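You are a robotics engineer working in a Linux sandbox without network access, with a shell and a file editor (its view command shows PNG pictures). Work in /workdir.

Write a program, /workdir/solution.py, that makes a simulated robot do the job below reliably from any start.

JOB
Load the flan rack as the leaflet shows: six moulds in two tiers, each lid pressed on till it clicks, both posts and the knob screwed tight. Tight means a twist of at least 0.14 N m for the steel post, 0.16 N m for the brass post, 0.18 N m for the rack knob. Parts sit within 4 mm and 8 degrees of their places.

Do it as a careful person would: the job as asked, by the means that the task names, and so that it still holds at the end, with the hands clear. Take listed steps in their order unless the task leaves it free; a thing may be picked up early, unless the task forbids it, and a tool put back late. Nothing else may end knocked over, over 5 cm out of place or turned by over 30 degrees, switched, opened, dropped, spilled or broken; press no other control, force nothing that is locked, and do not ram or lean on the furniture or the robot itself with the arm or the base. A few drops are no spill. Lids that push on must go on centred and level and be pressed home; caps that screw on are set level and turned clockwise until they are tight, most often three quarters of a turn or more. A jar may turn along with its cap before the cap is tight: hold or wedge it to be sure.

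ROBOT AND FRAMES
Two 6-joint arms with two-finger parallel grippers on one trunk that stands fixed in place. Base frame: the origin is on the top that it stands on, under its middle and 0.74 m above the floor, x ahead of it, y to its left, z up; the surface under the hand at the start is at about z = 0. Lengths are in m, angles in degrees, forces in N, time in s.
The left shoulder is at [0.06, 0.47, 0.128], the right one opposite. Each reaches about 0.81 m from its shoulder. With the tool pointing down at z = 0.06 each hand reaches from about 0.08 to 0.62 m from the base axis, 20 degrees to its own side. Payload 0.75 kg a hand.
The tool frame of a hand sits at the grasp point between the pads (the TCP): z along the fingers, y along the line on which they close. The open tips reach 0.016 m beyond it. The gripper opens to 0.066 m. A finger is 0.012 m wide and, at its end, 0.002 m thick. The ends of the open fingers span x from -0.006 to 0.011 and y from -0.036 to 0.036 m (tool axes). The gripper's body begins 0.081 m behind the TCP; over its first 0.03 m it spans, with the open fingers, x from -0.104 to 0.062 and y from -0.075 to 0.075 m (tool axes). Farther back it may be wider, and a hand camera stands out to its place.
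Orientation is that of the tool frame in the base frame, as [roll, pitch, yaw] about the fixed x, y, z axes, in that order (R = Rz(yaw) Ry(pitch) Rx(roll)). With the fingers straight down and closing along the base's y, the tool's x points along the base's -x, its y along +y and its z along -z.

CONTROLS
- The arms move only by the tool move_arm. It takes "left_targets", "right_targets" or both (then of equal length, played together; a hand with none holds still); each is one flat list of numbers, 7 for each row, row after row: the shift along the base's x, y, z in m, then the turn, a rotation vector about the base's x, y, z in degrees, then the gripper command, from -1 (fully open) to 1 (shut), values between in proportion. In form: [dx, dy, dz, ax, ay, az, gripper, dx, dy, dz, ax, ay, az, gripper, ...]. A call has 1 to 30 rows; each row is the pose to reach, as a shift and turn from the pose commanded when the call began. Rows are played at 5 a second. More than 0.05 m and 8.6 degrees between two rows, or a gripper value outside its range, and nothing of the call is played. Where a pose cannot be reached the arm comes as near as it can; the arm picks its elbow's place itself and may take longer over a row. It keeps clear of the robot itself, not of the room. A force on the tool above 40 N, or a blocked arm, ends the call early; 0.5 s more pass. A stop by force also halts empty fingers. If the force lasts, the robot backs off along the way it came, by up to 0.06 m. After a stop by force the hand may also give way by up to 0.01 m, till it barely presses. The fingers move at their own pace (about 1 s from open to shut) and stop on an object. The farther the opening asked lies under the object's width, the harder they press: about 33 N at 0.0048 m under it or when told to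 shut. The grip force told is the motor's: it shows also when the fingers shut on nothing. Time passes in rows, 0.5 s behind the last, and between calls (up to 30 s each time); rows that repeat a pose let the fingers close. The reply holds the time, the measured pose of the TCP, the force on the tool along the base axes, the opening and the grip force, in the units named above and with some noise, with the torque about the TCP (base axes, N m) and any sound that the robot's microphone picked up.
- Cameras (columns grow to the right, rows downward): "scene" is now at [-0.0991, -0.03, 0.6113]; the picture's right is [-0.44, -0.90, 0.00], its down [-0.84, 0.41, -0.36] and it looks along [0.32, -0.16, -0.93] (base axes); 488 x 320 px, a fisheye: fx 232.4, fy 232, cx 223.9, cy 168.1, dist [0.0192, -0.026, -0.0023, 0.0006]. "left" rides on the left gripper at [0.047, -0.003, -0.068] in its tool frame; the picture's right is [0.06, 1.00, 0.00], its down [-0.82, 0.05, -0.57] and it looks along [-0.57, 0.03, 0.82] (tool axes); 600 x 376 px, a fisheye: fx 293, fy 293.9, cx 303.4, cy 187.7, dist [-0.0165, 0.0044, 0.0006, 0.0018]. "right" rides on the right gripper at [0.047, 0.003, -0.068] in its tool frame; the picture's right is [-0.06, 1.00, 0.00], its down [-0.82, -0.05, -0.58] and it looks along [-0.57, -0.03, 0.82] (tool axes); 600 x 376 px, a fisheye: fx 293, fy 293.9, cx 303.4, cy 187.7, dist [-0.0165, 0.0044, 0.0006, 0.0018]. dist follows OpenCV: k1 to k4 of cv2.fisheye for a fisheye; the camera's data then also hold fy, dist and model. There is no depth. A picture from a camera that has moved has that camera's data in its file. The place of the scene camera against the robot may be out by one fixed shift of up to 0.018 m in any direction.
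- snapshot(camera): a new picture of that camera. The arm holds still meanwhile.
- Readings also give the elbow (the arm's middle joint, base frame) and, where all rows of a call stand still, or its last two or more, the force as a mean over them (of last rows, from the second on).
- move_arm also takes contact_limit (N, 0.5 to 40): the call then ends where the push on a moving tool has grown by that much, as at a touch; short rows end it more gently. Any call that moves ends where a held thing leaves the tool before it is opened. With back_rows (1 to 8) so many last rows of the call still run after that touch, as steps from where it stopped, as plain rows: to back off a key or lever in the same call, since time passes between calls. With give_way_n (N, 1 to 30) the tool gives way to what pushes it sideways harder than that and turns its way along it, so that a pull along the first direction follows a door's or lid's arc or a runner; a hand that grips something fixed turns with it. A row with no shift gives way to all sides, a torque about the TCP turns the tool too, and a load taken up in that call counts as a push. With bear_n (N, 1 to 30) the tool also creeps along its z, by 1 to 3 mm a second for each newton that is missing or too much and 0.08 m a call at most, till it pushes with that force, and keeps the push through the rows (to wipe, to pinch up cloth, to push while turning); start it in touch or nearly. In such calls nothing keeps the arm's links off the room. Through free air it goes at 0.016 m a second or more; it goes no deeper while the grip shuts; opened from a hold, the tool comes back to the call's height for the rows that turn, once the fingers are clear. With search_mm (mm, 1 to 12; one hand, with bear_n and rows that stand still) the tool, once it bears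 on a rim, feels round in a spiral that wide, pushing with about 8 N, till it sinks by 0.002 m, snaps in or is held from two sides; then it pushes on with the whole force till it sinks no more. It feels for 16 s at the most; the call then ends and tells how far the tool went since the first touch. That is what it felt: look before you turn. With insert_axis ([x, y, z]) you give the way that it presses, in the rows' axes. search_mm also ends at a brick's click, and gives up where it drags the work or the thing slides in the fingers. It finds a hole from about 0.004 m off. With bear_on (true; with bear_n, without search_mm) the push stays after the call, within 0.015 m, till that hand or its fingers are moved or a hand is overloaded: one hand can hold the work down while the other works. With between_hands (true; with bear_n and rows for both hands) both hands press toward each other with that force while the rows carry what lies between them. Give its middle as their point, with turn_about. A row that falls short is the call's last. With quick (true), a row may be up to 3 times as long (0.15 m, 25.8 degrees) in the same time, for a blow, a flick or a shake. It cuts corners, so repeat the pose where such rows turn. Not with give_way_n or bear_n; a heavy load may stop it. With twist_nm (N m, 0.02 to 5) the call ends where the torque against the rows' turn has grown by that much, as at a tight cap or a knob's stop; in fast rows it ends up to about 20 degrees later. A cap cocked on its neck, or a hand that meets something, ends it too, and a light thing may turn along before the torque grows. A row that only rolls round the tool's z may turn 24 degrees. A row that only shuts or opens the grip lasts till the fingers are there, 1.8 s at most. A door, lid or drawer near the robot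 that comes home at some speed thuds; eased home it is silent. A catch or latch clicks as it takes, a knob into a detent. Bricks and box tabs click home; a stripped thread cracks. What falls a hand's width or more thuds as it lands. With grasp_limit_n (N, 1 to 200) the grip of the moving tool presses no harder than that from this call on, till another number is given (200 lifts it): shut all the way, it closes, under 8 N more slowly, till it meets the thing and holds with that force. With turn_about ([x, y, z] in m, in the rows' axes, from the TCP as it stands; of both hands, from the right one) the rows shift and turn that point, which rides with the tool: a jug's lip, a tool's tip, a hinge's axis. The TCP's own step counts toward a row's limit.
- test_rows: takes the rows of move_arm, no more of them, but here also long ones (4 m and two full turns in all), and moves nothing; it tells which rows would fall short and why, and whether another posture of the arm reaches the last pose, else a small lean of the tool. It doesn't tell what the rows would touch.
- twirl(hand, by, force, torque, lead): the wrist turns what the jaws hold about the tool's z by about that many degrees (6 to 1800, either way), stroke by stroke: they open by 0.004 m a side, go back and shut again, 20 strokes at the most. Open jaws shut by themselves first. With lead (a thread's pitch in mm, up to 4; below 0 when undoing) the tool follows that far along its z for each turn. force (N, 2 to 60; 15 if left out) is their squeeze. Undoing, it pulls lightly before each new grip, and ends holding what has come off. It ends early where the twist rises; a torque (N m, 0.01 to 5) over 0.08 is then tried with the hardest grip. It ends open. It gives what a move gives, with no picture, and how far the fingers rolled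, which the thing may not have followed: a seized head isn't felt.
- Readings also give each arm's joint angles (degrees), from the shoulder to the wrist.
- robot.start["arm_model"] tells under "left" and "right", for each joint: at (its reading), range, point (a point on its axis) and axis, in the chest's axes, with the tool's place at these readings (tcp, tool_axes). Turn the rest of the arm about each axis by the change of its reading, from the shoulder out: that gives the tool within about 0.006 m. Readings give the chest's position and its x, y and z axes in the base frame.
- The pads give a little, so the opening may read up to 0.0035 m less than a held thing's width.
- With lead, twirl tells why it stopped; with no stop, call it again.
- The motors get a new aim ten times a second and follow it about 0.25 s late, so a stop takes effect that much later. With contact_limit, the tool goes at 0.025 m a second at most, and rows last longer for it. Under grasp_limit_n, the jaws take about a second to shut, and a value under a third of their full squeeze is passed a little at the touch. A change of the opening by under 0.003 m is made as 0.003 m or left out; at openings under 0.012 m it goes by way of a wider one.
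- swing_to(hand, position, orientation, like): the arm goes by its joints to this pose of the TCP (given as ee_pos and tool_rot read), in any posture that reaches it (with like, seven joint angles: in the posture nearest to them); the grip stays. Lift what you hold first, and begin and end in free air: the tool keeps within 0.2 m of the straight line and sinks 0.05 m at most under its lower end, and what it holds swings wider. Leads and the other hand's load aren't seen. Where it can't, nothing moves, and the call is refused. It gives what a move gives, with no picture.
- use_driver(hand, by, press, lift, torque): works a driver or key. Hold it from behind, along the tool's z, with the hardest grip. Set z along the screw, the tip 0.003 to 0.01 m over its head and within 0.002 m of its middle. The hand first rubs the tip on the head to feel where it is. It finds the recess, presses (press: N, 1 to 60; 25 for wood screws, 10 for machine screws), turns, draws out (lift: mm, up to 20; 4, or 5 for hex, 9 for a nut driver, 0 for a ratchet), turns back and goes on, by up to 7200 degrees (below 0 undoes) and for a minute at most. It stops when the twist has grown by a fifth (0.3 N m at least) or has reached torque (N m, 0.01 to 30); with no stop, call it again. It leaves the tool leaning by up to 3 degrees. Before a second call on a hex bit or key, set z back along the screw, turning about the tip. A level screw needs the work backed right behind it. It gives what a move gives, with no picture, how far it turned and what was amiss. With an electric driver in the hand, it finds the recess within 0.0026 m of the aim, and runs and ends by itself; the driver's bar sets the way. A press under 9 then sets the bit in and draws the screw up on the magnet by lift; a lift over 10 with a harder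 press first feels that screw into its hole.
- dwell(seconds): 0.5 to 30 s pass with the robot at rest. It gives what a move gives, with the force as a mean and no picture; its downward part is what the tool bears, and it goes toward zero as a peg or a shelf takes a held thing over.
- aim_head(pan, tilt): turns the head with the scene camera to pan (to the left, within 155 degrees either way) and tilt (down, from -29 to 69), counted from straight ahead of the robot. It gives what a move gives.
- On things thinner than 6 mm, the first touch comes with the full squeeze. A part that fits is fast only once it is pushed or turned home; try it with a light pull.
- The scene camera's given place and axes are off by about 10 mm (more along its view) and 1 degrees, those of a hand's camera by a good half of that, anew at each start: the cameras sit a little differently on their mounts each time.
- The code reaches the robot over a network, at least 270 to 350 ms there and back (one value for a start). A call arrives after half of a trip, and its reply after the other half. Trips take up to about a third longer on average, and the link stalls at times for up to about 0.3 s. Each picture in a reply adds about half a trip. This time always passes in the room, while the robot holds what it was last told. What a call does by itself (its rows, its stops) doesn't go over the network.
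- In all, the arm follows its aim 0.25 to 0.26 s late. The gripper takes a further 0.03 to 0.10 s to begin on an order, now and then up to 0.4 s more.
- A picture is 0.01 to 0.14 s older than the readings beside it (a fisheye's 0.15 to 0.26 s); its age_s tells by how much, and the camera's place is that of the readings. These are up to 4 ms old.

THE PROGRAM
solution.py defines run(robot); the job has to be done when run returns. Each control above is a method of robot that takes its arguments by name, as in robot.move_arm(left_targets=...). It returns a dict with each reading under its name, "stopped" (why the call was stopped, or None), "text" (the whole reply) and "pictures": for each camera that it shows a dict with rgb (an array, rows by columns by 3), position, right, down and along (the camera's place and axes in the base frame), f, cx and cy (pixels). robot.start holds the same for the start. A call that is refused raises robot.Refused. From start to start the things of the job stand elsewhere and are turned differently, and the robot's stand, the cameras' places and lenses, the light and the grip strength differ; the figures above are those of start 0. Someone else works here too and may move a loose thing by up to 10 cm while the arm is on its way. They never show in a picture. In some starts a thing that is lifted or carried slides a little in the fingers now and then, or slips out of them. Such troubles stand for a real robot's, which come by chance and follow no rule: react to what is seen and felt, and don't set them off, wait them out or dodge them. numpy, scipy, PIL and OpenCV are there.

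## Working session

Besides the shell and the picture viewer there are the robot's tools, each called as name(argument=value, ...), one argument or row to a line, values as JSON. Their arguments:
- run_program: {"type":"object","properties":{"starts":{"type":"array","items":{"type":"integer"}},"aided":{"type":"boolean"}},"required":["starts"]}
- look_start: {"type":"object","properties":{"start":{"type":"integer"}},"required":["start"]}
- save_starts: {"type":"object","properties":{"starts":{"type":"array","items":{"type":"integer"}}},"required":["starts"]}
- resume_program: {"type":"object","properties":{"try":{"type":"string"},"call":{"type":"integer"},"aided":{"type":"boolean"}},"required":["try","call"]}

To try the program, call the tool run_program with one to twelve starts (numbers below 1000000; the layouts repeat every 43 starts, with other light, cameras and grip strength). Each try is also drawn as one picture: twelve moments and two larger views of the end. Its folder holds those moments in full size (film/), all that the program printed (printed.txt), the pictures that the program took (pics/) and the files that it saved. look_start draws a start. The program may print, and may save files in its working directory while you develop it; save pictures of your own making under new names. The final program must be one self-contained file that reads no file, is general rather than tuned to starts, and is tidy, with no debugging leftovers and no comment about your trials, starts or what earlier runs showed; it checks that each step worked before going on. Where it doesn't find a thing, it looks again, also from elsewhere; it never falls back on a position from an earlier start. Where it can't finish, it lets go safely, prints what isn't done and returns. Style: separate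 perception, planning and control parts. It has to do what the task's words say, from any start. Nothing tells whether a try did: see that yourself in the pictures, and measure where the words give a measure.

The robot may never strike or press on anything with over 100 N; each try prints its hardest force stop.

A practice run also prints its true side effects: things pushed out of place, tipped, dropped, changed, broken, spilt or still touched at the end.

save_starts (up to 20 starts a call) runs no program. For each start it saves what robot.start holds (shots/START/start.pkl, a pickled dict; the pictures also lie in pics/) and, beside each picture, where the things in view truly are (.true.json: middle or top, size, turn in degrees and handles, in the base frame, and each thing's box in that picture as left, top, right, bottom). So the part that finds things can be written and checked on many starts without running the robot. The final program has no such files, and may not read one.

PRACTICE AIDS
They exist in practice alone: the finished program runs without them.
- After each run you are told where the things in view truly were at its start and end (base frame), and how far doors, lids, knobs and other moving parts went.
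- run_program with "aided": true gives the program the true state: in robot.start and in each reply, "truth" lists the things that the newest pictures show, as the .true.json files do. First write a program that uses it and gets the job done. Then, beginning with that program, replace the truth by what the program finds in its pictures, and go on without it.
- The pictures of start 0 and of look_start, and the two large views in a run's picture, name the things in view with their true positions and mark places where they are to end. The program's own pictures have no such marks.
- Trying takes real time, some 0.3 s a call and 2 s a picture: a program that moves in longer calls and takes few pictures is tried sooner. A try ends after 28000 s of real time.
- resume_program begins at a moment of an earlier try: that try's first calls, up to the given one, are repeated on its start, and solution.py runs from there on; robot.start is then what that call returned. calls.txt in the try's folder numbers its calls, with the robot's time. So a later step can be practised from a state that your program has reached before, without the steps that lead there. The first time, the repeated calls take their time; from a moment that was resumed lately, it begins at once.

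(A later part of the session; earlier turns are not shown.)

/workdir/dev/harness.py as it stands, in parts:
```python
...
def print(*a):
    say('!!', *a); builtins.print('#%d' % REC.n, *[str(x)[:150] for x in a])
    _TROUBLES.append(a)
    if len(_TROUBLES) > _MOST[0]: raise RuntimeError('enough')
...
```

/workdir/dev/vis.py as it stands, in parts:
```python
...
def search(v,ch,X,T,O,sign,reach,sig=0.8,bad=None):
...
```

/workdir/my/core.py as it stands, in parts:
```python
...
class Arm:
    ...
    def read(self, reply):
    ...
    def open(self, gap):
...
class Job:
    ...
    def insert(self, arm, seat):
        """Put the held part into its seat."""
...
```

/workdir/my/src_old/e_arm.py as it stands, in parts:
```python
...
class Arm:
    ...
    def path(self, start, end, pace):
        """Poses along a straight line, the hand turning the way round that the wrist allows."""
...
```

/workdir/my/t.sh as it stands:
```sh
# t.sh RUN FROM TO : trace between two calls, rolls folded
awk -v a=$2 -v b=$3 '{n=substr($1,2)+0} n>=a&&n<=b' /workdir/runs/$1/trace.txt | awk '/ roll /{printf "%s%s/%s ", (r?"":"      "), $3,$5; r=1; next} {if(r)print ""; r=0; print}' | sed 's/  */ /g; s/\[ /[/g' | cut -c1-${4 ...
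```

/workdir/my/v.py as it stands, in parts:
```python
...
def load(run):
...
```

```bash
cd /workdir; grep -n "knob" runs/021_start4/trace.txt | head -5 | cut -c1-160; sh my/t.sh 021_start4 $(grep "choose right knob" runs/021_start4/trace.txt | head -1| cut -d' ' -f1 | tr -d '#') 1035 170; echo; sh my/t.sh 021_start10 $(grep "choose right knob" runs/021_start10/trace.txt | head -1| cut -d' ' -f1 | tr -d '#') 898 170
```

```text
4:#127   stock cover [ 418. -474.    6.]; shelf [ 414.  236.    6.]; mould [ 236.  224.    6.]; mould [ 464.   44.    6.]; mould [ 304.   50.    6.]; mould [ 22
489:#797   stock cover [ 418. -472.    6.]; mould [ 462.   44.    6.]; lid [ 308. -290.    6.]; lid [ 478. -290.    6.]; lid [ 136. -296.    0.]; knob [ 424. -3
634:#996 === t 1888 cpu 95 put on a knob 1
635:#996   choose right knob at [ 424. -350.    6.] lean 0 yaw 20 cost 0 spot None seat [ 329.8 -120.9  166.9]
638:#1000      sight knob shot 1000 sup 0.89 47 d [ 2.3 -0.3 -0.6] [-0. -0. -0.]
#996 sight cover shot 996 sup 0.74 139 d [0.2 0.1 -1.4] [0.4 -0.2 -0. ]
#996 placed true [322. -122.] z 153.0 tilt 0 yaw -1.0 r 0.0 ang -51.0 dyaw 8.0 base [322. -122.] -99.0
#996 === t 1888 cpu 95 put on a knob 1
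#996 choose right knob at [424. -350. 6.] lean 0 yaw 20 cost 0 spot None seat [329.8 -120.9 166.9]
#998 sight_rack rack shot 998 sup 0.69 116 d [0.3 1.2 -0.8] [0.4 -0.1 0.4]
#998 preview seat shift [0. 0. -0.]
#1000 sight knob shot 1000 sup 0.89 47 d [2.3 -0.3 -0.6] [-0. -0. -0.]
#1002 sight knob shot 1002 sup 0.87 47 d [-0.1 0.1 -0.2] [-0. -0.1 0. ]
#1003 settle n 0 [0.3 -0.3] z 16.64 tilt [0. 0.] elbow 107
#1005 settle n 1 [0.1 -0. ] z 1.03 tilt [0. 0.2] elbow 108
#1007 shut gap 32.30 N 19.40
#1008 took right knob at [426.3 -348.3 5.2] lean 0 yaw 20 cost 0 
#1010 sight_held knob shot 1010 sup 0.81 34 d [-0.3 -0.1 -0.3] [0.6 -0.3 0. ]
#1010 sight_rack rack shot 1010 sup 0.74 70 d [0.2 -0.3 -0.2] [-0.1 -0. -0.6]
#1011 settle n 0 [0.5 0.2] z 9.10 tilt [0.8 -0.6] elbow 71
#1012 dip -16.10 [0.5 0.5] z 0.65 n 1 bias -0.88
#1013 dip 4.35 [0.3 0.1] z 11.35 n 1 bias -0.88
#1013 settle n 0 [0.3 0.2] z 11.35 tilt [1.1 -0.8] elbow 71
#1014 dip -18.35 [-0.2 -0.2] z -0.50 n 1 bias -0.88
#1015 dip 5.50 [-0.3 -0.6] z 11.42 n 1 bias -0.88
#1020 settle n 5 [-0.3 0.1] z 11.98 tilt [1.1 -1.1] elbow 71
#1021 dip -18.98 [-1.2 0.5] z -2.71 n 1 bias -0.59
#1022 dip -2.98 [-1.3 0.4] z -2.71 n 1 bias -0.59
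#1022 lowered [0.4 0.8 7.3] [] 
#1023 sight_held knob shot 1023 sup 0.81 34 d [-0.2 -0. -0.6] [-0.5 1.2 0. ]
#1023 sight_rack rack shot 1023 sup 0.69 60 d [-0.4 0.5 0. ] [-0.1 0.1 0.4]
#1023 on stud True [0.2 -0.3 6.7] 
#1024 === t 1943 cpu 97 tighten the knob 1
 -104/-0.10 -104/-0.09 -104/-0.10 
#1031 sight knob shot 1031 sup 0.00 0 d [2. 6. -1.5] [0. 0. 0.]
#1031 !! Trouble: the knob does not show on its stud.

#866 sight cover shot 866 sup 0.80 161 d [0.6 1.2 -1.5] [0. 0.5 0.1]
#866 placed true [292. -71.] z 153.0 tilt 0 yaw -37.0 r 1.4 ang 31.0 dyaw 9.0 base [291. -72.] 104.0
#866 === t 1560 cpu 91 put on a knob 1
#866 choose right knob at [414. -298. 6.] lean 0 yaw 30 cost 0 spot None seat [287. -70.5 167.3]
#868 sight_rack rack shot 868 sup 0.77 137 d [-0.9 1.5 -1. ] [0.1 0.4 0.1]
#868 preview seat shift [0. -0. 0.]
#870 sight knob shot 870 sup 0.90 47 d [2.4 -1.4 0.4] [-0. -0. -0.]
#872 sight knob shot 872 sup 0.78 43 d [0.5 0.4 0.7] [-0. -0. -0.]
#873 settle n 0 [-0.5 -1.7] z 15.62 tilt [-0.2 0.4] elbow 105
#875 settle n 1 [0.5 0. ] z 1.18 tilt [0.1 -0.1] elbow 106
#877 shut gap 32.40 N 17.80
#878 took right knob at [416.9 -297. 7.2] lean 0 yaw 30 cost 0 
#880 sight_held knob shot 880 sup 0.95 41 d [-0.5 -0.3 -1. ] [0.7 -0. -0. ]
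#880 sight_rack rack shot 880 sup 0.77 83 d [0.3 -0.3 0.1] [-0. -0. 0.1]
#881 settle n 0 [-0.2 0.6] z 14.76 tilt [1.9 -1.1] elbow 65
#882 dip -21.92 [-1. -0.5] z 1.56 n 1 bias -1.03
#883 dip 3.44 [-1.3 -0.6] z 15.16 n 1 bias -1.03
#884 settle n 1 [0.2 -0.2] z 15.38 tilt [1.7 -1.2] elbow 65
#885 dip -22.54 [-0.8 -1.2] z -2.52 n 1 bias -0.48
#886 dip -3.17 [-0.8 -1.5] z -1.52 n 1 bias -0.48
#886 lowered [-0.6 -1. 8.5] [] 
#887 sight_held knob shot 887 sup 0.88 37 d [0.1 0.1 -0.1] [0.4 -0.3 0. ]
#887 sight_rack rack shot 887 sup 0.79 78 d [-0.3 -0.6 -0. ] [-0.3 0.1 -0.4]
#887 on stud True [-1.4 -0.9 8.5] 
#888 === t 1603 cpu 92 tighten the knob 1
 -101/-0.05 -101/-0.06 -101/-0.07 
#895 sight knob shot 895 sup 0.00 0 d [2. 6. -4.5] [0. 0. 0.]
#895 !! Trouble: the knob does not show on its stud.
```

```bash
cd /workdir && cat my/v.py | head -60; python my/v.py 021_start 4:1010,4:1023,4:1031,10:880,10:887,10:895 3 0.7
```

```text
"""v.py RUN shots [cols zoom [x0,y0,x1,y1]] : pictures (turned upright) with the fitted edges."""
import os,sys,pickle,cv2,numpy as np
sys.path.insert(0,'/workdir/my')
def load(run):
    out=[]
    with open('/workdir/runs/%s/log.pkl'%run,'rb') as f:
        while True:
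            try: x=pickle.load(f)
            except Exception: break
            out.append(x)
    files = sorted((f for f in os.listdir('/workdir/runs/%s/pics' % run) if f.endswith('.png') and not f.startswith('000')), key=lambda f: int(f.split('_')[0]))
    shots = [p for x in out if x['kind'] == 'call' for p in ((x.get('r') or {}).get('pictures') or {}).values() if 'path' not in p]
    for p, f in zip(shots[::-1], files[::-1]): p['path'] = '/workdir/runs/%s/pics/%s' % (run, f)
    return out,{l['n']:l for l in out if l['kind']=='call'}
def data_of(C,n):
    p=list(C[n]['r']['pictures'].values())[0]
    return dict(p,rgb=cv2.imread(p['path'])[...,::-1])
def sheet(ims,cols,out='/workdir/my/a.png'):
    h=max(i.shape[0] for i in ims); w=max(i.shape[1] for i in ims)
    ims=[cv2.copyMakeBorder(i,0,h-i.shape[0],0,w-i.shape[1],0) for i in ims]
    while len(ims)%cols: ims.append(0*ims[0])
    cv2.imwrite(out,np.vstack([np.hstack(ims[i:i+cols]) for i in range(0,len(ims),cols)]))
def draw(rgb,sets,label,zoom,box=None):
    x0,y0,x1,y1=box or (0,0,rgb.shape[1],rgb.shape[0])
    im=cv2.resize(np.ascontiguousarray(rgb[y0:y1,x0:x1,::-1]).astype(np.float32),None,fx=zoom,fy=zoom,interpolation=cv2.INTER_CUBIC).clip(0,255)
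    im=(255*(im/255)**.8).astype(np.uint8)
    for px,col in zip(sets,[(255,255,0),(255,0,255),(0,255,0),(0,255,255)]*9):
        for u in (px-[x0,y0]+.5)*zoom-.5: cv2.circle(im,tuple(u.round().astype(int).clip(-9999,9999).tolist()),1,col,-1)
    im=np.ascontiguousarray(im[::-1,::-1]); cv2.putText(im,label,(4,16),0,.55,(0,255,255),2); return im
if __name__=='__main__':
    a=sys.argv; ims=[]; zoom=float(a[4]) if len(a)>4 else 1.1; box=tuple(map(int,a[5].split(','))) if len(a)>5 else None; logs={}
    for item in a[2].split(','):
        run,n=(a[1]+item.split(':')[0],item.split(':')[1]) if ':' in item else (a[1],item)
        bare=n.endswith('b'); n=int(n.rstrip('b'))
        if run not in logs: logs[run]=load(run)
        L,C=logs[run]; F=[] if bare else [l for l in L if l['kind']=='fit' and l['shot']==n]
        ims.append(draw(data_of(C,n)['rgb'],[l['pixels'] for l in F],item+' '+' '.join('%.2f'%l['fit'][1] for l in F),zoom,box))
    sheet(ims,int(a[3]) if len(a)>3 else 3)
```

View /workdir/my/a.png

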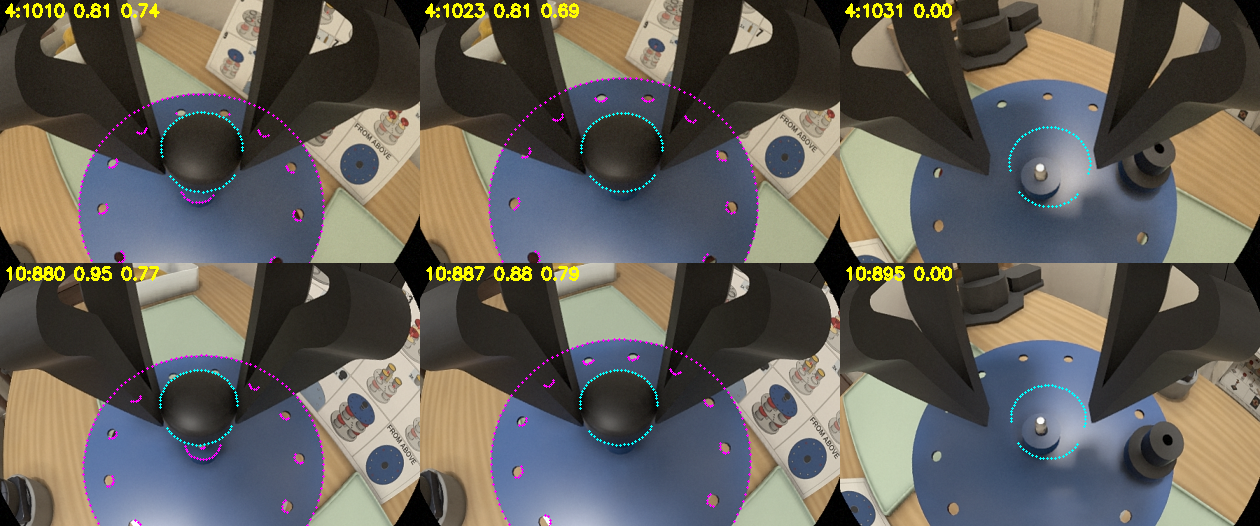

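```bash
cd /workdir && cat > my/raw.py <<'E'
import sys; sys.path.insert(0,'/workdir/my')
from v import load
import numpy as np
np.set_printoptions(precision=1,suppress=True,linewidth=200,sign=' ')
run,a,b=sys.argv[1],int(sys.argv[2]),int(sys.argv[3]); L,C=load(run)
for n in range(a,b+1):
    c=C[n]; r=c.get('r') or {}
    if c['name']=='snapshot': print(n,'snap'); continue
    s='left' if 'left_targets' in c['kw'] or c['kw'].get('hand')=='left' else 'right'
    rows=np.reshape(c['kw'].get(s+'_targets',[0]*7),(-1,7))
    print(n,len(rows),'rows',rows[-1,:3]*1e3,rows[-1,3:6],'pos',np.array(r[s+'_ee_pos'])*1e3,'rot',np.array(r[s+'_tool_rot']),'F',np.array(r[s+'_contact_force']),'T',r[s+'_wrist_torque'],'gap %.1f'%(r[s+'_finger_gap']*1e3),r.get('heard') or '')
E
python my/raw.py 021_start4 1018 1030; python my/raw.py 021_start10 883 894; for d in runs/01[3-7]_* runs/02*; do grep -A60 "took right knob" $d/trace.txt | awk -v d=$d '/dip -/{s=s" "$(NF-4)} /on stud/{print d, s, $0; s=""} /regrip/{print "     ",$3,$4; exit}' ; done
```

```text
1018 2 rows [-0.6  0.4 -0. ] [ 0.1  0.2  0. ] pos [ 326.3 -130.4  220.2] rot [-178.4   -1.5 -133. ] F [ 2.9  4.1  2.2] T [-0.12, 0.03, 0.08] gap 32.3 
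1019 2 rows [ 0.1 -0.7  0. ] [-0.2 -0.  -0. ] pos [ 326.3 -130.4  220.2] rot [-178.4   -1.5 -133. ] F [ 3.7  3.3  2.6] T [-0.14, -0.01, 0.09] gap 32.3 
1020 2 rows [-0.3 -0.4 -0. ] [-0.1  0.1 -0. ] pos [ 325.9 -130.9  220.2] rot [-178.4   -1.6 -133. ] F [ 0.5  0.2 -0.9] T [0.09, -0.08, 0.04] gap 32.3 
1021 8 rows [  2.8   3.6 -18.7] [-1.8  1.4  0. ] pos [ 327.  -128.1  205.8] rot [-178.3   -3.5 -133. ] F [-2.1 -3.3  2.2] T [-0.05, 0.03, -0.01] gap 32.3 
1022 2 rows [-0.2 -0.2  1.2] [ 0.1 -0.1 -0. ] pos [ 326.9 -128.2  205.8] rot [-178.3   -3.5 -133. ] F [-3.4 -4.1 -0.4] T [0.1, -0.08, -0.02] gap 32.3 
1023 snap
1024 25 rows [-6.7 -3.1  9. ] [   1.6   -3.9 -143.9] pos [ 322.9 -129.4  209.3] rot [-179.7    1.4   83.4] F [ 8.5  8.7  2.9] T [0.01, 0.03, 0.14] gap 32.3 
1025 1 rows [ 0.   1.   1.5] [ 0.2 -0.   0.4] pos [ 322.5 -130.1  209.9] rot [-179.8    1.2   83.3] F [ 4.7  5.4  0.2] T [0.09, -0.04, 0.11] gap 32.3 
1026 2 rows [ 0.  0.  0.] [ 0.  0.  0.] pos [ 322.4 -130.   210. ] rot [-179.8    1.2   83.3] F [ 0.1  1.4  0.5] T [-0.07, 0.05, 0.01] gap 47.5 
1027 5 rows [ 3.1  3.2 -8.3] [-1.6  0.1 -0.3] pos [ 323.6 -130.1  207.9] rot [ 179.9    2.1   83.3] F [-3.9 -6.6 -2.5] T [0.03, 0.08, 0.13] gap 47.5 
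1028 6 rows [ 0.  0.  0.] [ -1.    2.3 103.9] pos [ 323.5 -129.5  207.4] rot [-177.6   -0.7 -173.8] F [-4.3 -5.4 -3.1] T [0.01, 0.04, -0.1] gap 47.5 
1029 6 rows [ 0.  0.  0.] [ -1.    2.3 103.9] pos [ 324.  -129.2  206.9] rot [178.8  -2.2 -69.7] F [-4.4 -6.7 -2.7] T [0.0, 0.05, -0.09] gap 47.5 
1030 6 rows [ 0.  0.  0.] [ -1.    2.3 103.9] pos [ 324.6 -128.7  206.9] rot [ 178.     1.5   33.8] F [ 0.5 -0.1  0.8] T [-0.05, 0.13, -0.11] gap 47.5 
883 3 rows [-2.6 -4.4 23.1] [ 2.5 -1.5 -0. ] pos [287.7 -73.7 223.5] rot [ 178.6    1.4 -118.4] F [ 3.2  5.5 -0.6] T [-0.07, 0.12, -0.01] gap 32.4 
884 2 rows [ 1.6  0.9 -5.2] [-0.6  0.1 -0. ] pos [288.9 -73.4 223.7] rot [ 178.9    1.6 -118.4] F [ 1.6  0.9 -1.1] T [0.13, -0.03, 0.04] gap 32.4 
885 9 rows [  1.6   3.8 -22.7] [-2.5  1.6  0. ] pos [289.9 -71.1 205.8] rot [ 178.7   -0.9 -118.4] F [-4.3 -8.9 -4.3] T [0.13, 0.01, 0.04] gap 32.4 
886 3 rows [-0.1 -0.2  1.4] [ 0.1 -0.1 -0. ] pos [289.9 -71.4 206.8] rot [ 178.7   -1.1 -118.4] F [ -6.  -10.2  -4.3] T [0.09, 0.07, 0.03] gap 32.4 
887 snap
888 25 rows [-4.5 -2.2 12.8] [  -0.7    5.6 -144. ] pos [288.6 -70.  214. ] rot [-179.    -2.1   97.6] F [  6.7  10.5   3.6] T [-0.07, 0.11, 0.09] gap 32.4 
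889 1 rows [ 1.3  1.4  4.5] [ 0.3 -0.4  0.2] pos [288.  -70.6 216.7] rot [-178.9   -2.    97.6] F [-0.2 -1.  -3.7] T [-0.06, 0.08, 0.12] gap 32.4 
890 2 rows [ 0.  0.  0.] [ 0.  0.  0.] pos [288.6 -69.8 217. ] rot [-179.1   -2.2   97.5] F [ 2.1  2.6 -0.4] T [-0.05, 0.09, 0.09] gap 47.4 
891 6 rows [  2.   -1.  -19.6] [-2.   0.4  0.2] pos [290.7 -71.4 209.1] rot [-179.5   -1.5   97.6] F [ 1.4  2.6  2.6] T [-0.07, 0.13, -0.06] gap 47.4 
892 6 rows [ 0.  0.  0.] [  1.1  -3.3 101.1] pos [289.6 -71.9 207.5] rot [ 178.6   -0.6 -161.3] F [-2.1 -4.1  0.1] T [0.08, -0.03, -0.05] gap 47.4 
893 6 rows [ 0.  0.  0.] [  1.1  -3.3 101.1] pos [289.9 -71.5 206.6] rot [179.7   1.5 -60.4] F [ 1.3  3.7  4. ] T [-0.04, 0.14, -0.06] gap 47.4 
894 6 rows [ 0.  0.  0.] [  1.1  -3.3 101.1] pos [290.1 -71.8 206.1] rot [-178.6    0.2   40.7] F [-1.4 -2.6  0.1] T [0.12, -0.01, -0.07] gap 47.4 
runs/013_start16  -24.99 #1086   on stud True [-0.4  0.4  6.2] 
      h 6.42
runs/013_start3  -23.76 [ [ -12.02 0.8 -13.70 #1042   on stud True [-1.  -1.4  6.1] 
runs/017_start1  0.19 -4.13 #940   on stud True [-0.1 -0.5  6. ] 
      h 6.01
runs/017_start2  0.08 -3.31 #907   on stud True [-1.3  0.2  6. ] 
      h 4.84
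runs/017_start3  -3.91 #887   on stud True [ 0.5 -0.3  6.1] 
      h 6.13
runs/017_start6  -0.03 -0.15 -0.16 -0.04 -0.30 -3.97 #1121   on stud True [-1.  -1.2  6.1] 
      h 6.25
runs/020_start12  -3.52 #823   on stud True [-1.5  0.2  6.3] 
      h 5.69
runs/021_start10  1.56 -2.52 -1.52 #887   on stud True [-1.4 -0.9  8.5] 
runs/021_start13  0.62 -3.46 #1020   on stud True [-0.2  0.3  6.2] 
      h 6.11
runs/021_start14  -3.78 #1239   on stud True [ 0.5 -0.1  6.1] 
      h 5.94
runs/021_start4  0.65 -0.50 -2.71 -2.71 #1023   on stud True [ 0.2 -0.3  6.7] 
runs/021_start8  0.05 -3.07 -3.75 #943   on stud True [-1.2 -0.4  6.1] 
      h 6.18
runs/021_start9  -0.28 -4.66 #852   on stud True [-0.8 -0.6  6.2] 
      h 6.12grep: runs/014_start16/trace.txt: No such file or directory
grep: runs/014_start3/trace.txt: No such file or directory
grep: runs/015_start16/trace.txt: No such file or directory
grep: runs/015_start3/trace.txt: No such file or directory
grep: runs/016_start3/trace.txt: No such file or directory
```

```bash
cd /workdir && for s in 4 8 9 10 13 14; do echo "== $s"; grep -E "placed|regrip" runs/021_start$s/trace.txt | awk '/regrip/{match($0,/dyaw -?[0-9.]+/); printf "h%s:%s ", $4, substr($0,RSTART+5,RLENGTH-5); next}' ; echo; python - <<E
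import sys; sys.path.insert(0,'my')
from v import load
L,C=load('021_start$s'); last=None; out=[]
for n in sorted(C):
    T={t['name']:t for t in (C[n].get('r') or {}).get('truth',[])}
    if 'rack shelf' in T and T['rack shelf']['foot_top_z'][0]>.07 and T['rack shelf']['foot_top_z'][0]<.09:
        if 'flan rack base' in T: b=T['flan rack base']['yaw']
        d=(T['rack shelf']['yaw']-b+60)%120-60
        if d!=last: out.append('%d:%.0f'%(n,d)); last=d
print(' '.join(out))
E
grep -E "===.*(brass|knob|cover)" runs/021_start$s/trace.txt | awk '{printf "%s %s-%s; ",$1,$7,$(NF-1)}'; echo; done
```

```text
== 4
h3.73:-155.1 h2.81:-77.0 h1.93:-40.0 h0.86:-3.0 h0.06:38.0 h2.38:0.0 h1.61:0.0 h0.13:1.0 h-0.08:1.0 h-1.27:1.0 
506:0 561:1 652:0 835:-1
#512 put-post; #534 tighten-post; #933 put-cover; #996 put-knob; #1024 tighten-knob; #1075 tighten-knob; #1120 tighten-knob; #1165 tighten-knob; 
== 8
h4.60:-157.1 h3.75:-120.1 h2.99:-83.1 h2.10:-47.1 h0.92:31.0 h3.00:2.0 h1.27:2.0 h0.74:2.0 h0.61:2.0 h-0.77:2.0 h6.18:7.0 h5.19:7.0 h4.35:7.0 h3.19:7.0 h2.57:7.0 h1.43:7.0 h0.74:7.0 
425:2 622:-1 623:-3 1072:-4
#431 put-post; #491 tighten-post; #882 put-cover; #907 put-knob; #944 tighten-knob; 
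== 9
h3.96:-176.1 h3.01:-139.1 h2.08:-61.0 h1.15:-23.0 h0.11:18.0 h0.15:16.0 h0.59:15.0 h2.02:1.0 h1.31:1.0 h0.48:1.0 h-0.09:1.0 h-1.18:1.0 h6.12:9.0 h5.02:9.0 h4.17:9.0 h3.10:9.0 h2.72:9.0 h1.51:9.0 h0.98:9.0 
445:2 446:1 617:0 760:1 790:0
#451 put-post; #493 tighten-post; #795 put-cover; #822 put-knob; #853 tighten-knob; 
== 10
h4.17:-4.0 h3.41:34.0 h2.92:72.0 h1.72:150.1 h0.42:191.1 h0.34:187.1 h2.05:2.0 h1.33:2.0 h1.02:2.0 h-0.21:2.0 h-1.37:2.0 
471:2 614:1
#477 put-post; #497 tighten-post; #836 put-cover; #866 put-knob; #888 tighten-knob; #939 tighten-knob; #984 tighten-knob; #1029 tighten-knob; #1074 tighten-knob; 
== 13
h3.94:-175.1 h3.21:-137.1 h2.12:-59.0 h1.26:-22.0 h0.59:20.0 h0.43:17.0 h0.16:15.0 h2.59:1.0 h1.25:1.0 h0.44:1.0 h-0.42:1.0 h-1.35:1.0 h6.11:8.0 h5.21:8.0 h4.15:8.0 h3.21:7.0 h2.40:7.0 h1.56:7.0 h0.77:7.0 
477:1 720:0 1160:-1
#572 put-post; #594 tighten-post; #921 put-cover; #984 put-knob; #1021 tighten-knob; 
== 14
h4.60:5.0 h3.83:41.0 h2.57:77.0 h1.63:154.1 h0.90:191.1 h2.36:1.0 h1.98:1.0 h1.35:1.0 h0.17:1.0 h-1.00:1.0 h5.94:4.0 h4.87:4.0 h4.14:4.0 h2.95:4.0 h2.32:4.0 h1.19:4.0 h0.54:4.0 
734:1 995:-1 998:-2 1001:-4 1362:-5
#740 put-post; #869 tighten-post; #1190 put-cover; #1219 put-knob; #1240 tighten-knob; 
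```

```bash
cd /workdir && sh my/t.sh 021_start8 596 632 170; sh my/t.sh 021_start14 970 1010 170;  python my/raw.py 021_start14 993 1002
```

```text
 20/0.09 20/0.07 20/0.08 20/0.09 20/0.11 20/0.07 20/0.08 20/0.05 20/0.09 4/0.09 
#605 wound [] idle 0.09
 -108/-0.08 -108/-0.09 -108/-0.07 
#611 sight brass post shot 611 sup 0.71 79 d [-0.4 -0. -1.4] [-0. 0.2 0. ]
#612 settle n 1 [0. -0.2] z 2.51 tilt [0.1 0.3] elbow 81
#614 shut gap 18.20 N 28.70
#614 regrip h -0.77 N 40 | plate true [286. -81.] z 82.0 tilt 0 yaw -178.0 r 1.4 ang 45.0 dyaw 2.0 base [287. -82.] -180.0
 20/0.11 20/0.05 20/0.09 20/0.10 20/0.13 20/0.09 20/0.14 20/0.29 4/0.36 1/0.29 
#624 wound [np.float64(0.2071119994575978), np.float64(0.27683422137590863), np.float64(0.2054046759534975)] idle 0.09
#624 release: foot [285.2 -86.1 99.5] tilt 0.9 q [58.8 17.8 80.7 3.4 80.5 2.3] 
#627 === t 1097 cpu 46 put on a mould 8
#627 choose left mould at [78. 228. 0.] lean 0 yaw -90 cost 0 spot [154. 32.] seat [335.2 -112.6 84.7]
#630 sight mould shot 630 sup 0.65 47 d [1.3 -6.1 -0. ] [-0.1 -0.2 0. ]
#632 sight mould shot 632 sup 0.57 41 d [0.5 -0.5 0.1] [0.1 -0.1 -0. ]
 20/0.12 20/0.09 20/0.08 20/0.09 20/0.10 20/0.08 20/0.10 20/0.08 3/0.07 
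#978 wound [] idle 0.09
 -108/-0.02 -108/-0.07 -108/-0.06 
#984 sight brass post shot 984 sup 0.75 83 d [-0.8 -0.5 -1.2] [-0.1 -0.1 0. ]
#985 settle n 1 [0.4 -0.2] z -0.02 tilt [0.2 0.5] elbow 58
#987 shut gap 17.90 N 32.60
#987 regrip h -1.00 N 40 | plate true [375. -65.] z 82.0 tilt 0 yaw -149.0 r 1.4 ang -45.0 dyaw 1.0 base [374. -64.] 90.0
 20/0.09 20/0.11 20/0.07 20/0.14 20/0.07 20/0.07 20/0.15 20/0.31 1/0.29 4/0.27 4/0.25 4/0.28 4/0.29 4/0.33 
#1001 wound [np.float64(0.194978104729805), np.float64(0.20578310490772797), np.float64(0.24663270763304893)] idle 0.09
#1001 release: foot [374.8 -67.4 95.6] tilt 0.4 q [52.5 32.4 58.6 0.2 87.8 18.7] 
#1004 === t 1941 cpu 165 put on a mould 8
#1004 choose left mould at [302. 98. 6.] lean 0 yaw -60 cost 0 spot [148. 52.] seat [430.6 -67.4 84.6]
#1007 sight mould shot 1007 sup 0.85 61 d [-0.7 -1.5 -1.3] [0.2 0. -0. ]
#1009 sight mould shot 1009 sup 0.69 50 d [-0. -0.2 0.2] [0.3 0.1 0. ]
#1010 settle n 0 [-0.6 0.9] z 22.11 tilt [0.2 0.1] elbow 90
993 1 rows [ 0.  0.  0.] [  0.5   0.8 -20. ] pos [372.8 -59.7 145.1] rot [-179.4    1.3  -85.6] F [-5.6 -7.4 -2.1] T [0.36, -0.29, 0.07] gap 18.2 
994 1 rows [ 0.  0.  0.] [  0.5   0.8 -20. ] pos [373.2 -59.7 145. ] rot [-179.8    1.4 -105.4] F [ 4.8  7.4  1.2] T [0.06, -0.13, 0.15] gap 18.2 
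995 1 rows [ 0.  0.  0.] [  0.5   0.8 -20. ] pos [373.3 -60.2 144.9] rot [ 179.8    1.4 -125.2] F [ 7.6  9.8  3.5] T [-0.01, -0.11, 0.31] gap 18.2 
996 1 rows [ 0.  0.  0.] [ 0.  0. -1.] pos [373.1 -60.2 145. ] rot [ 179.8    1.3 -126.5] F [-2.7 -3.5  0.1] T [0.21, -0.16, 0.29] gap 17.9 
997 1 rows [ 0.  0.  0.] [ 0.1  0.2 -4. ] pos [373.1 -60.2 144.9] rot [ 179.7    1.3 -130.5] F [ 8.   8.8  3.1] T [-0.02, 0.0, 0.27] gap 17.9 
998 1 rows [ 0.  0.  0.] [ 0.1  0.2 -4. ] pos [373.  -60.3 144.9] rot [ 179.6    1.2 -134.7] F [ 7.3  9.3  4.3] T [-0.05, -0.04, 0.25] gap 18.2 
999 1 rows [ 0.  0.  0.] [ 0.1  0.2 -4. ] pos [372.9 -60.4 144.8] rot [ 179.5    1.2 -138.3] F [ 7.5  9.2  3.1] T [-0.1, -0.04, 0.28] gap 18.2 
1000 1 rows [ 0.  0.  0.] [ 0.1  0.2 -4. ] pos [372.8 -60.5 144.8] rot [ 179.4    1.1 -142.3] F [ 4.8  5.3  2.2] T [0.0, -0.13, 0.29] gap 18.2 
1001 1 rows [ 0.  0.  0.] [ 0.1  0.2 -4. ] pos [372.7 -60.6 144.8] rot [ 179.4    1.1 -146.2] F [ 3.4  3.5  0.1] T [0.06, -0.21, 0.33] gap 17.9 
1002 1 rows [-0.4  0.2 -2.7] [-0.1  0.1  0.7] pos [372.7 -60.6 144.8] rot [ 179.4    1.1 -146.3] F [ 7.3  7.7  4.1] T [-0.3, 0.03, 0.16] gap 17.9 
```

```bash
cd /workdir && cat > my/tight.py <<'E'
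import sys,re,glob; sys.path.insert(0,'/workdir/my')
from v import load
for pre in sys.argv[1:]:
  for d in sorted(glob.glob('/workdir/runs/%s*'%pre)):
    run=d.split('/')[-1]; L,C=load(run); print(run)
    lines=open(d+'/trace.txt').read().split('\n'); name=None; seq=[]
    def yaw(n,what):
        for k in range(n,0,-1):
            for t in (C.get(k,{}).get('r') or {}).get('truth',[]):
                if t['name']==what: return t['yaw']
    def nextyaw(n,what):
        for k in range(n,max(C)+1):
            for t in (C.get(k,{}).get('r') or {}).get('truth',[]):
                if t['name']==what: return t['yaw']
    for l in lines:
        m=re.search(r'=== .* tighten the (\w+)',l)
        if m: name=m[1]
        m=re.match(r'#(\d+) +regrip h (\S+) N (\S+)',l)
        if m: n0=int(m[1]); seq=[]; N=m[3]
        m=re.match(r'#(\d+) +roll (\d+) twist (\S+)',l)
        if m: seq.append((int(m[2]),float(m[3])))
        m=re.match(r'#(\d+) +wound (.*) idle (\S+)',l)
        if m and m[2] not in('[]','0.00'):
            n=int(m[1]); idle=float(m[3]); k=next((i for i,s in enumerate(seq) if s[1]-idle>.07),0)
            dy=lambda w:(lambda a,b:'?' if a is None or b is None else '%.0f'%((b-a+180)%360-180))(yaw(n0,w),nextyaw(n,w))
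            print('  %-5s N%s'%(name,N[:2]),' '.join('%d/%.0f'%(a,(b-idle)*100) for a,b in seq[max(k-1,0):][-9:]),'| steel',dy('steel post') if name!='steel' else '','shelf',dy('rack shelf'),'cover',dy('rack cover'),'base',dy('flan rack base'))
E
python my/tight.py 017_start1 017_start2 017_start3 017_start6 020 021
```

```text
017_start1
  steel N40 20/29 1/21 4/22 | steel  shelf 0 cover 0 base 0
  brass N40 20/2 20/14 4/15 4/23 1/23 1/21 | steel 0 shelf -1 cover 0 base 0
  knob  N20 20/1 20/16 4/19 4/18 4/25 1/20 4/29 | steel 0 shelf -1 cover -11 base 0
017_start2
  steel N40 20/17 4/11 4/19 4/24 1/20 | steel  shelf 0 cover 0 base 0
  brass N40 20/19 4/13 4/18 4/18 4/17 4/16 4/13 4/17 4/25 | steel 0 shelf -1 cover 0 base 0
  brass N50 20/16 4/15 4/9 4/23 1/17 4/21 4/16 4/11 4/16 | steel -1 shelf -1 cover 0 base 0
  brass N62 20/22 1/20 4/11 4/12 4/19 4/24 1/16 4/16 4/12 | steel 0 shelf -1 cover 0 base 0
  brass N78 20/24 1/18 4/17 4/15 4/19 4/22 1/21 1/21 | steel 0 shelf -1 cover 0 base 0
  knob  N20 20/5 20/19 4/23 1/20 4/27 | steel 0 shelf 0 cover -4 base 0
017_start3
  steel N40 20/22 1/24 1/22 | steel  shelf 0 cover 0 base 0
  brass N40 20/11 4/15 4/17 4/25 1/22 4/17 4/12 4/13 4/21 | steel 0 shelf -1 cover 0 base 0
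  brass N50 20/11 4/15 4/21 4/23 1/23 | steel -1 shelf -2 cover 0 base 0
  knob  N20 20/3 20/16 4/21 4/24 1/17 4/29 | steel 0 shelf -1 cover -8 base 0
017_start6
  steel N40 20/22 1/21 4/15 4/15 4/25 1/19 4/21 | steel  shelf 0 cover 0 base 0
  brass N40 20/-2 20/8 4/17 4/16 4/25 1/23 1/22 | steel 0 shelf -1 cover 0 base 0
  knob  N20 20/2 20/15 4/17 4/22 1/19 4/24 1/23 | steel 0 shelf -1 cover -8 base 0
020_start11
  steel N40 20/17 4/22 1/19 4/22 1/25 1/23 | steel  shelf 0 cover 0 base 0
020_start12
  steel N40 20/6 19/22 | steel  shelf 0 cover 0 base 0
  steel N40 10/16 4/18 4/27 1/24 | steel  shelf 0 cover 0 base 0
  brass N40 20/5 4/15 | steel 0 shelf 0 cover 0 base 0
  brass N40 10/25 1/21 4/25 | steel 0 shelf 0 cover 0 base 0
  knob  N20 20/-2 20/20 4/21 4/23 1/24 | steel 0 shelf -1 cover -8 base 0
021_start10
  steel N40 20/3 20/23 | steel  shelf 0 cover 0 base 0
  steel N40 10/19 4/11 4/19 4/21 4/22 1/15 4/14 | steel  shelf 0 cover 0 base 0
  steel N50 10/19 4/12 4/17 4/18 4/23 1/14 4/16 | steel  shelf 0 cover 0 base 0
  brass N40 20/-1 20/8 4/15 | steel 0 shelf 0 cover 0 base 0
  brass N40 10/17 4/8 4/9 4/20 4/25 1/21 | steel 0 shelf -1 cover 0 base 0
021_start13
  steel N40 20/-3 20/19 4/21 | steel  shelf 0 cover 0 base 0
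  steel N40 10/15 4/18 4/19 4/21 4/22 4/2 4/16 | steel  shelf 0 cover 0 base 0
  steel N50 10/15 4/18 4/19 4/20 4/22 4/9 4/19 | steel  shelf 0 cover 0 base 0
  steel N62 10/18 4/16 4/17 4/17 4/22 1/24 1/25 | steel  shelf 0 cover 0 base 0
  brass N40 20/6 4/16 | steel -1 shelf 0 cover 0 base 0
  brass N40 10/21 4/20 4/17 4/14 4/20 4/25 1/22 | steel 0 shelf -1 cover 0 base 0
  knob  N20 20/5 20/18 4/20 4/23 1/22 | steel 0 shelf -1 cover -6 base 0
021_start14
  steel N40 20/2 20/20 4/25 1/25 | steel  shelf 0 cover 0 base 0
  brass N40 20/6 20/22 1/20 4/18 4/16 4/19 4/20 4/24 | steel -4 shelf -5 cover 0 base 0
  knob  N20 20/-2 20/18 4/19 4/22 1/22 1/22 | steel 0 shelf -1 cover -6 base 0
021_start4
  steel N40 20/-1 20/18 3/20 | steel  shelf 0 cover 0 base 0
  steel N40 10/23 1/22 4/13 4/18 4/19 4/23 1/28 | steel  shelf 0 cover 0 base 0
  brass N40 20/0 20/11 4/16 4/22 1/21 4/23 | steel -1 shelf -1 cover 0 base 0
021_start8
  steel N40 20/4 20/22 1/23 1/20 | steel  shelf 0 cover 0 base 0
  brass N40 20/5 20/20 4/27 1/20 | steel -4 shelf -5 cover 0 base 0
  knob  N20 20/3 20/15 4/21 4/25 1/20 | steel 0 shelf -1 cover -8 base 0
021_start9
  steel N40 20/-7 20/14 4/18 | steel  shelf 0 cover 0 base 0
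  steel N40 10/14 4/15 4/18 4/19 4/20 4/11 4/10 | steel  shelf 0 cover 0 base 0
  steel N50 10/13 4/9 4/16 4/23 1/20 4/11 4/11 | steel  shelf 0 cover 0 base 0
  steel N62 10/21 4/16 4/22 1/15 4/28 | steel  shelf 0 cover 0 base 0
  brass N40 20/-1 20/21 4/19 4/14 4/18 4/22 1/21 4/22 | steel 0 shelf -1 cover 0 base 0
  knob  N20 20/-1 20/15 4/23 1/19 4/26 | steel 0 shelf 0 cover -6 base 0
```

```bash
cd /workdir && sh my/t.sh 021_start14 505 742 190 | grep -v "sight_rack\|stock"
```

```text
 20/0.05 20/0.11 20/0.29 4/0.34 1/0.34 
#509 wound [np.float64(0.20345836144139495), np.float64(0.2555067294149406), np.float64(0.2527152365063903)] idle 0.09
#509 release: foot [375.5 -66.2 14.9] tilt 0.2 q [52.8 34.5 67.2 -0.4 77.5 -17.4] true [374. -65.] z 14.0 tilt 0 yaw 100.0 r 1.0 ang 30.0 dyaw 10.0 base [374. -64.] 90.0
#512 === t 984 cpu 59 put on a shelf 10
#512 choose left shelf at [390. 282. 6.] lean 0 yaw -20 cost 0 spot [184. -44.] seat [375.6 -68.2 82.2]
#515 sight shelf shot 515 sup 0.11 39 d [6.4 2.3 3.6] [0.2 0.1 -39.5]
#515 search_fallen shelf shot 515 sup 0.78 307 d [-4.7 -2.5 -0.2] [-0.1 -0.1 59.5]
#517 sight shelf shot 517 sup 0.82 239 d [0.4 0. 0.3] [0.1 -0. 0.1]
#518 settle n 0 [-0.2 -0.6] z 12.98 tilt [0.1 0.2] elbow 110
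#521 settle n 2 [0.2 -0.1] z -0.09 tilt [-0.2 -0.3] elbow 111
#523 shut gap 20.20 N 32.90
#524 took left shelf at [385.7 279.5 6.1] lean 0 yaw -20 cost 0 true [380. 284.] z 27.0 tilt 0 yaw -87.0
#526 sight_held shelf shot 526 sup 0.77 184 d [0. -0. -0.2] [0.1 -0.1 2.6]
#528 release: foot [184.2 -45.4 -1.2] tilt 0.0 q [75.5 42. 65.8 0.6 73.8 -6.1] true [183. -43.] z 0.0 tilt 0 yaw -150.0
#531 laid down []
#531 === t 1037 cpu 74 put on a shelf 10
#531 choose right shelf at [184. -44. 0.] lean 0 yaw 60 cost 5 spot None seat [375.6 -68.2 82.2]
#534 preview seat shift [0. -0. 0.]
#536 sight shelf shot 536 sup 0.90 342 d [5.3 10.5 0.7] [0.1 -0. -0.8]
#538 sight shelf shot 538 sup 0.82 211 d [-0.1 -0. 0.1] [0.1 0. 0. ]
#540 settle n 1 [1.1 1. ] z 11.57 tilt [0.4 -0.3] elbow 93
#542 settle n 1 [0.1 -0.1] z -0.50 tilt [0.1 0. ] elbow 94
#544 shut gap 20.80 N 33.70
#545 took right shelf at [183.2 -43.5 0.7] lean 0 yaw 59 cost 5 true [182. -42.] z 18.0 tilt 0 yaw -149.0
#546 > move_arm stopped in row 6 (right hand): the held thing left the tool; the commanded pose is now the measured one
#546 !! Trouble: the right arm was stopped: stopped in row 6 (right hand): the held thing left the tool; the commanded pose is now the measured one.
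#590 === t 1165 cpu 90 put on a shelf 10
#590 choose right shelf at [248. -50. 0.] lean 0 yaw 31 cost 7 spot None seat [375.5 -68.9 83.3]
#592 preview seat shift [0. -0. 0.]
#594 sight shelf shot 594 sup 0.12 33 d [5.9 -5.4 4.7] [0.1 -0. 59.4]
#594 search_fallen shelf shot 594 sup 0.83 281 d [-6.8 -1.6 11.2] [2. -6.8 0.9]
#594 refound [240.4 -51.8 0.1] axis [-11.7 -3.6 99.2] q [68.7 18. 82.5 -0.3 78.3 34.3] true [239. -50.] z -3.0 tilt 7 yaw -148.0
#596 sight shelf shot 596 sup 0.79 205 d [-0.4 -0. 0.2] [0.1 0. 0.1]
#596 refound [240. -51.9 0.4] axis [-11.7 -3.7 99.2] q [70.1 22.6 94.1 -7. 57.4 8.5] true [239. -50.] z -3.0 tilt 7 yaw -148.0
#597 settle n 0 [-1. 1.7] z 13.34 tilt [0.2 0.3] elbow 94
#604 settle n 6 [1.8 0.4] z 1.74 tilt [-0.1 -0.4] elbow 94
#606 shut gap 20.80 N 32.90
#607 > move_arm stopped in row 5 (right hand): the held thing left the tool; the commanded pose is now the measured one
#607 !! Trouble: the right arm was stopped: stopped in row 5 (right hand): the held thing left the tool; the commanded pose is now the measured one.
#652 === t 1316 cpu 116 put on a shelf 10
#652 choose right shelf at [244. -52. 0.] lean 0 yaw 84 cost 6 spot None seat [375. -67.8 82.2]
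#654 preview seat shift [0. -0. 0.]
#656 sight shelf shot 656 sup 0.12 42 d [4.6 6.7 4.5] [-0.1 0. -23.1]
#656 search_fallen shelf shot 656 sup 0.90 323 d [-1.9 -1.6 11.3] [2.3 -6.7 4.3]
#656 refound [241.3 -53.9 0.3] axis [-11.4 -4.5 99.2] q [66.3 16.7 84.4 -0.3 77.6 -21.5] true [241. -53.] z -3.0 tilt 7 yaw -145.0
#658 sight shelf shot 658 sup 0.81 206 d [-0.1 0. 0.2] [-0.1 -0.1 0.1]
#658 refound [241.2 -53.9 0.4] axis [-11.5 -4.4 99.2] q [69.7 22.2 94.8 -6.4 56.6 4.5] true [241. -53.] z -3.0 tilt 7 yaw -145.0
#660 settle n 1 [0.1 0.6] z 13.28 tilt [-0.4 0.1] elbow 94
#663 settle n 2 [-0.2 0.2] z 1.84 tilt [-0.1 0.1] elbow 95
#665 shut gap 20.80 N 33.10
#666 > move_arm stopped in row 6 (right hand): the held thing left the tool; the commanded pose is now the measured one
#666 !! Trouble: the right arm was stopped: stopped in row 6 (right hand): the held thing left the tool; the commanded pose is now the measured one.
#711 === t 1466 cpu 144 put on a shelf 10
#711 choose right shelf at [236. -58. 0.] lean 0 yaw 116 cost 11 spot None seat [376. -69.6 80. ]
#713 preview seat shift [0. 0. 0.]
#715 sight shelf shot 715 sup 0.11 40 d [2.8 6. 3.2] [-0.2 -0. -52.7]
#715 search_fallen shelf shot 715 sup 0.85 304 d [6.4 2.5 11.1] [2.4 -6.6 5.6]
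#715 refound [241.6 -55.8 0. ] axis [-11.3 -4.7 99.2] q [65.8 16.1 85.4 -0.5 76.9 -53.2] true [241. -55.] z -3.0 tilt 7 yaw -143.0
#717 sight shelf shot 717 sup 0.80 207 d [-0.3 -0.2 0.5] [-0.1 -0.1 0. ]
#717 refound [241.3 -56. 0.5] axis [-11.4 -4.6 99.2] q [69.4 21.9 95.2 -6.3 56.8 12.9] true [241. -55.] z -3.0 tilt 7 yaw -143.0
#718 settle n 0 [0.3 -0.1] z 11.99 tilt [-0.1 0.2] elbow 95
#725 settle n 6 [0.8 -0.3] z 1.38 tilt [-0.3 -0.2] elbow 96
#727 shut gap 20.20 N 32.60
#728 took right shelf at [242.1 -55.7 11.6] lean 0 yaw 56 cost 5 true [241. -57.] z 16.0 tilt 7 yaw -145.0
#730 sight_held shelf shot 730 sup 0.73 160 d [0.4 0.8 -0.3] [-0.3 0.4 -1.6]
#732 settle n 1 [-0.3 0.1] z 1.00 tilt [0.4 -0.4] elbow 63
#733 dip -9.74 [0.6 0.5] z -8.14 n 1 bias -0.29
#735 press 3 moved [0.5 -0. 0. ] lean 1 lid-mould [0. 0.] z 37 tilt 0/0
#735 lowered [0.9 -0.2 0.7] [] 
#735 release: foot [375.7 -67.9 82.6] tilt 0.5 q [52.7 32.8 65.7 -0.6 79.2 -3.5] true [375. -64.] z 82.0 tilt 0 yaw -149.0 r 1.0 ang 0.0 dyaw 1.0 base [374. -64.] 90.0
#740 sight shelf shot 740 sup 0.85 306 d [1.1 0. 0.5] [-0.3 -0. -0.1]
#740 placed true [375. -64.] z 82.0 tilt 0 yaw -149.0 r 1.0 ang 0.0 dyaw 1.0 base [374. -64.] 90.0
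#740 === t 1549 cpu 160 put on a brass post 9
#740 choose right brass post at [310. -310. 6.] lean 0 yaw 30 cost 0 spot None seat [374.7 -67.8 95.9]
#742 preview seat shift [-0. 0. 0.]
```

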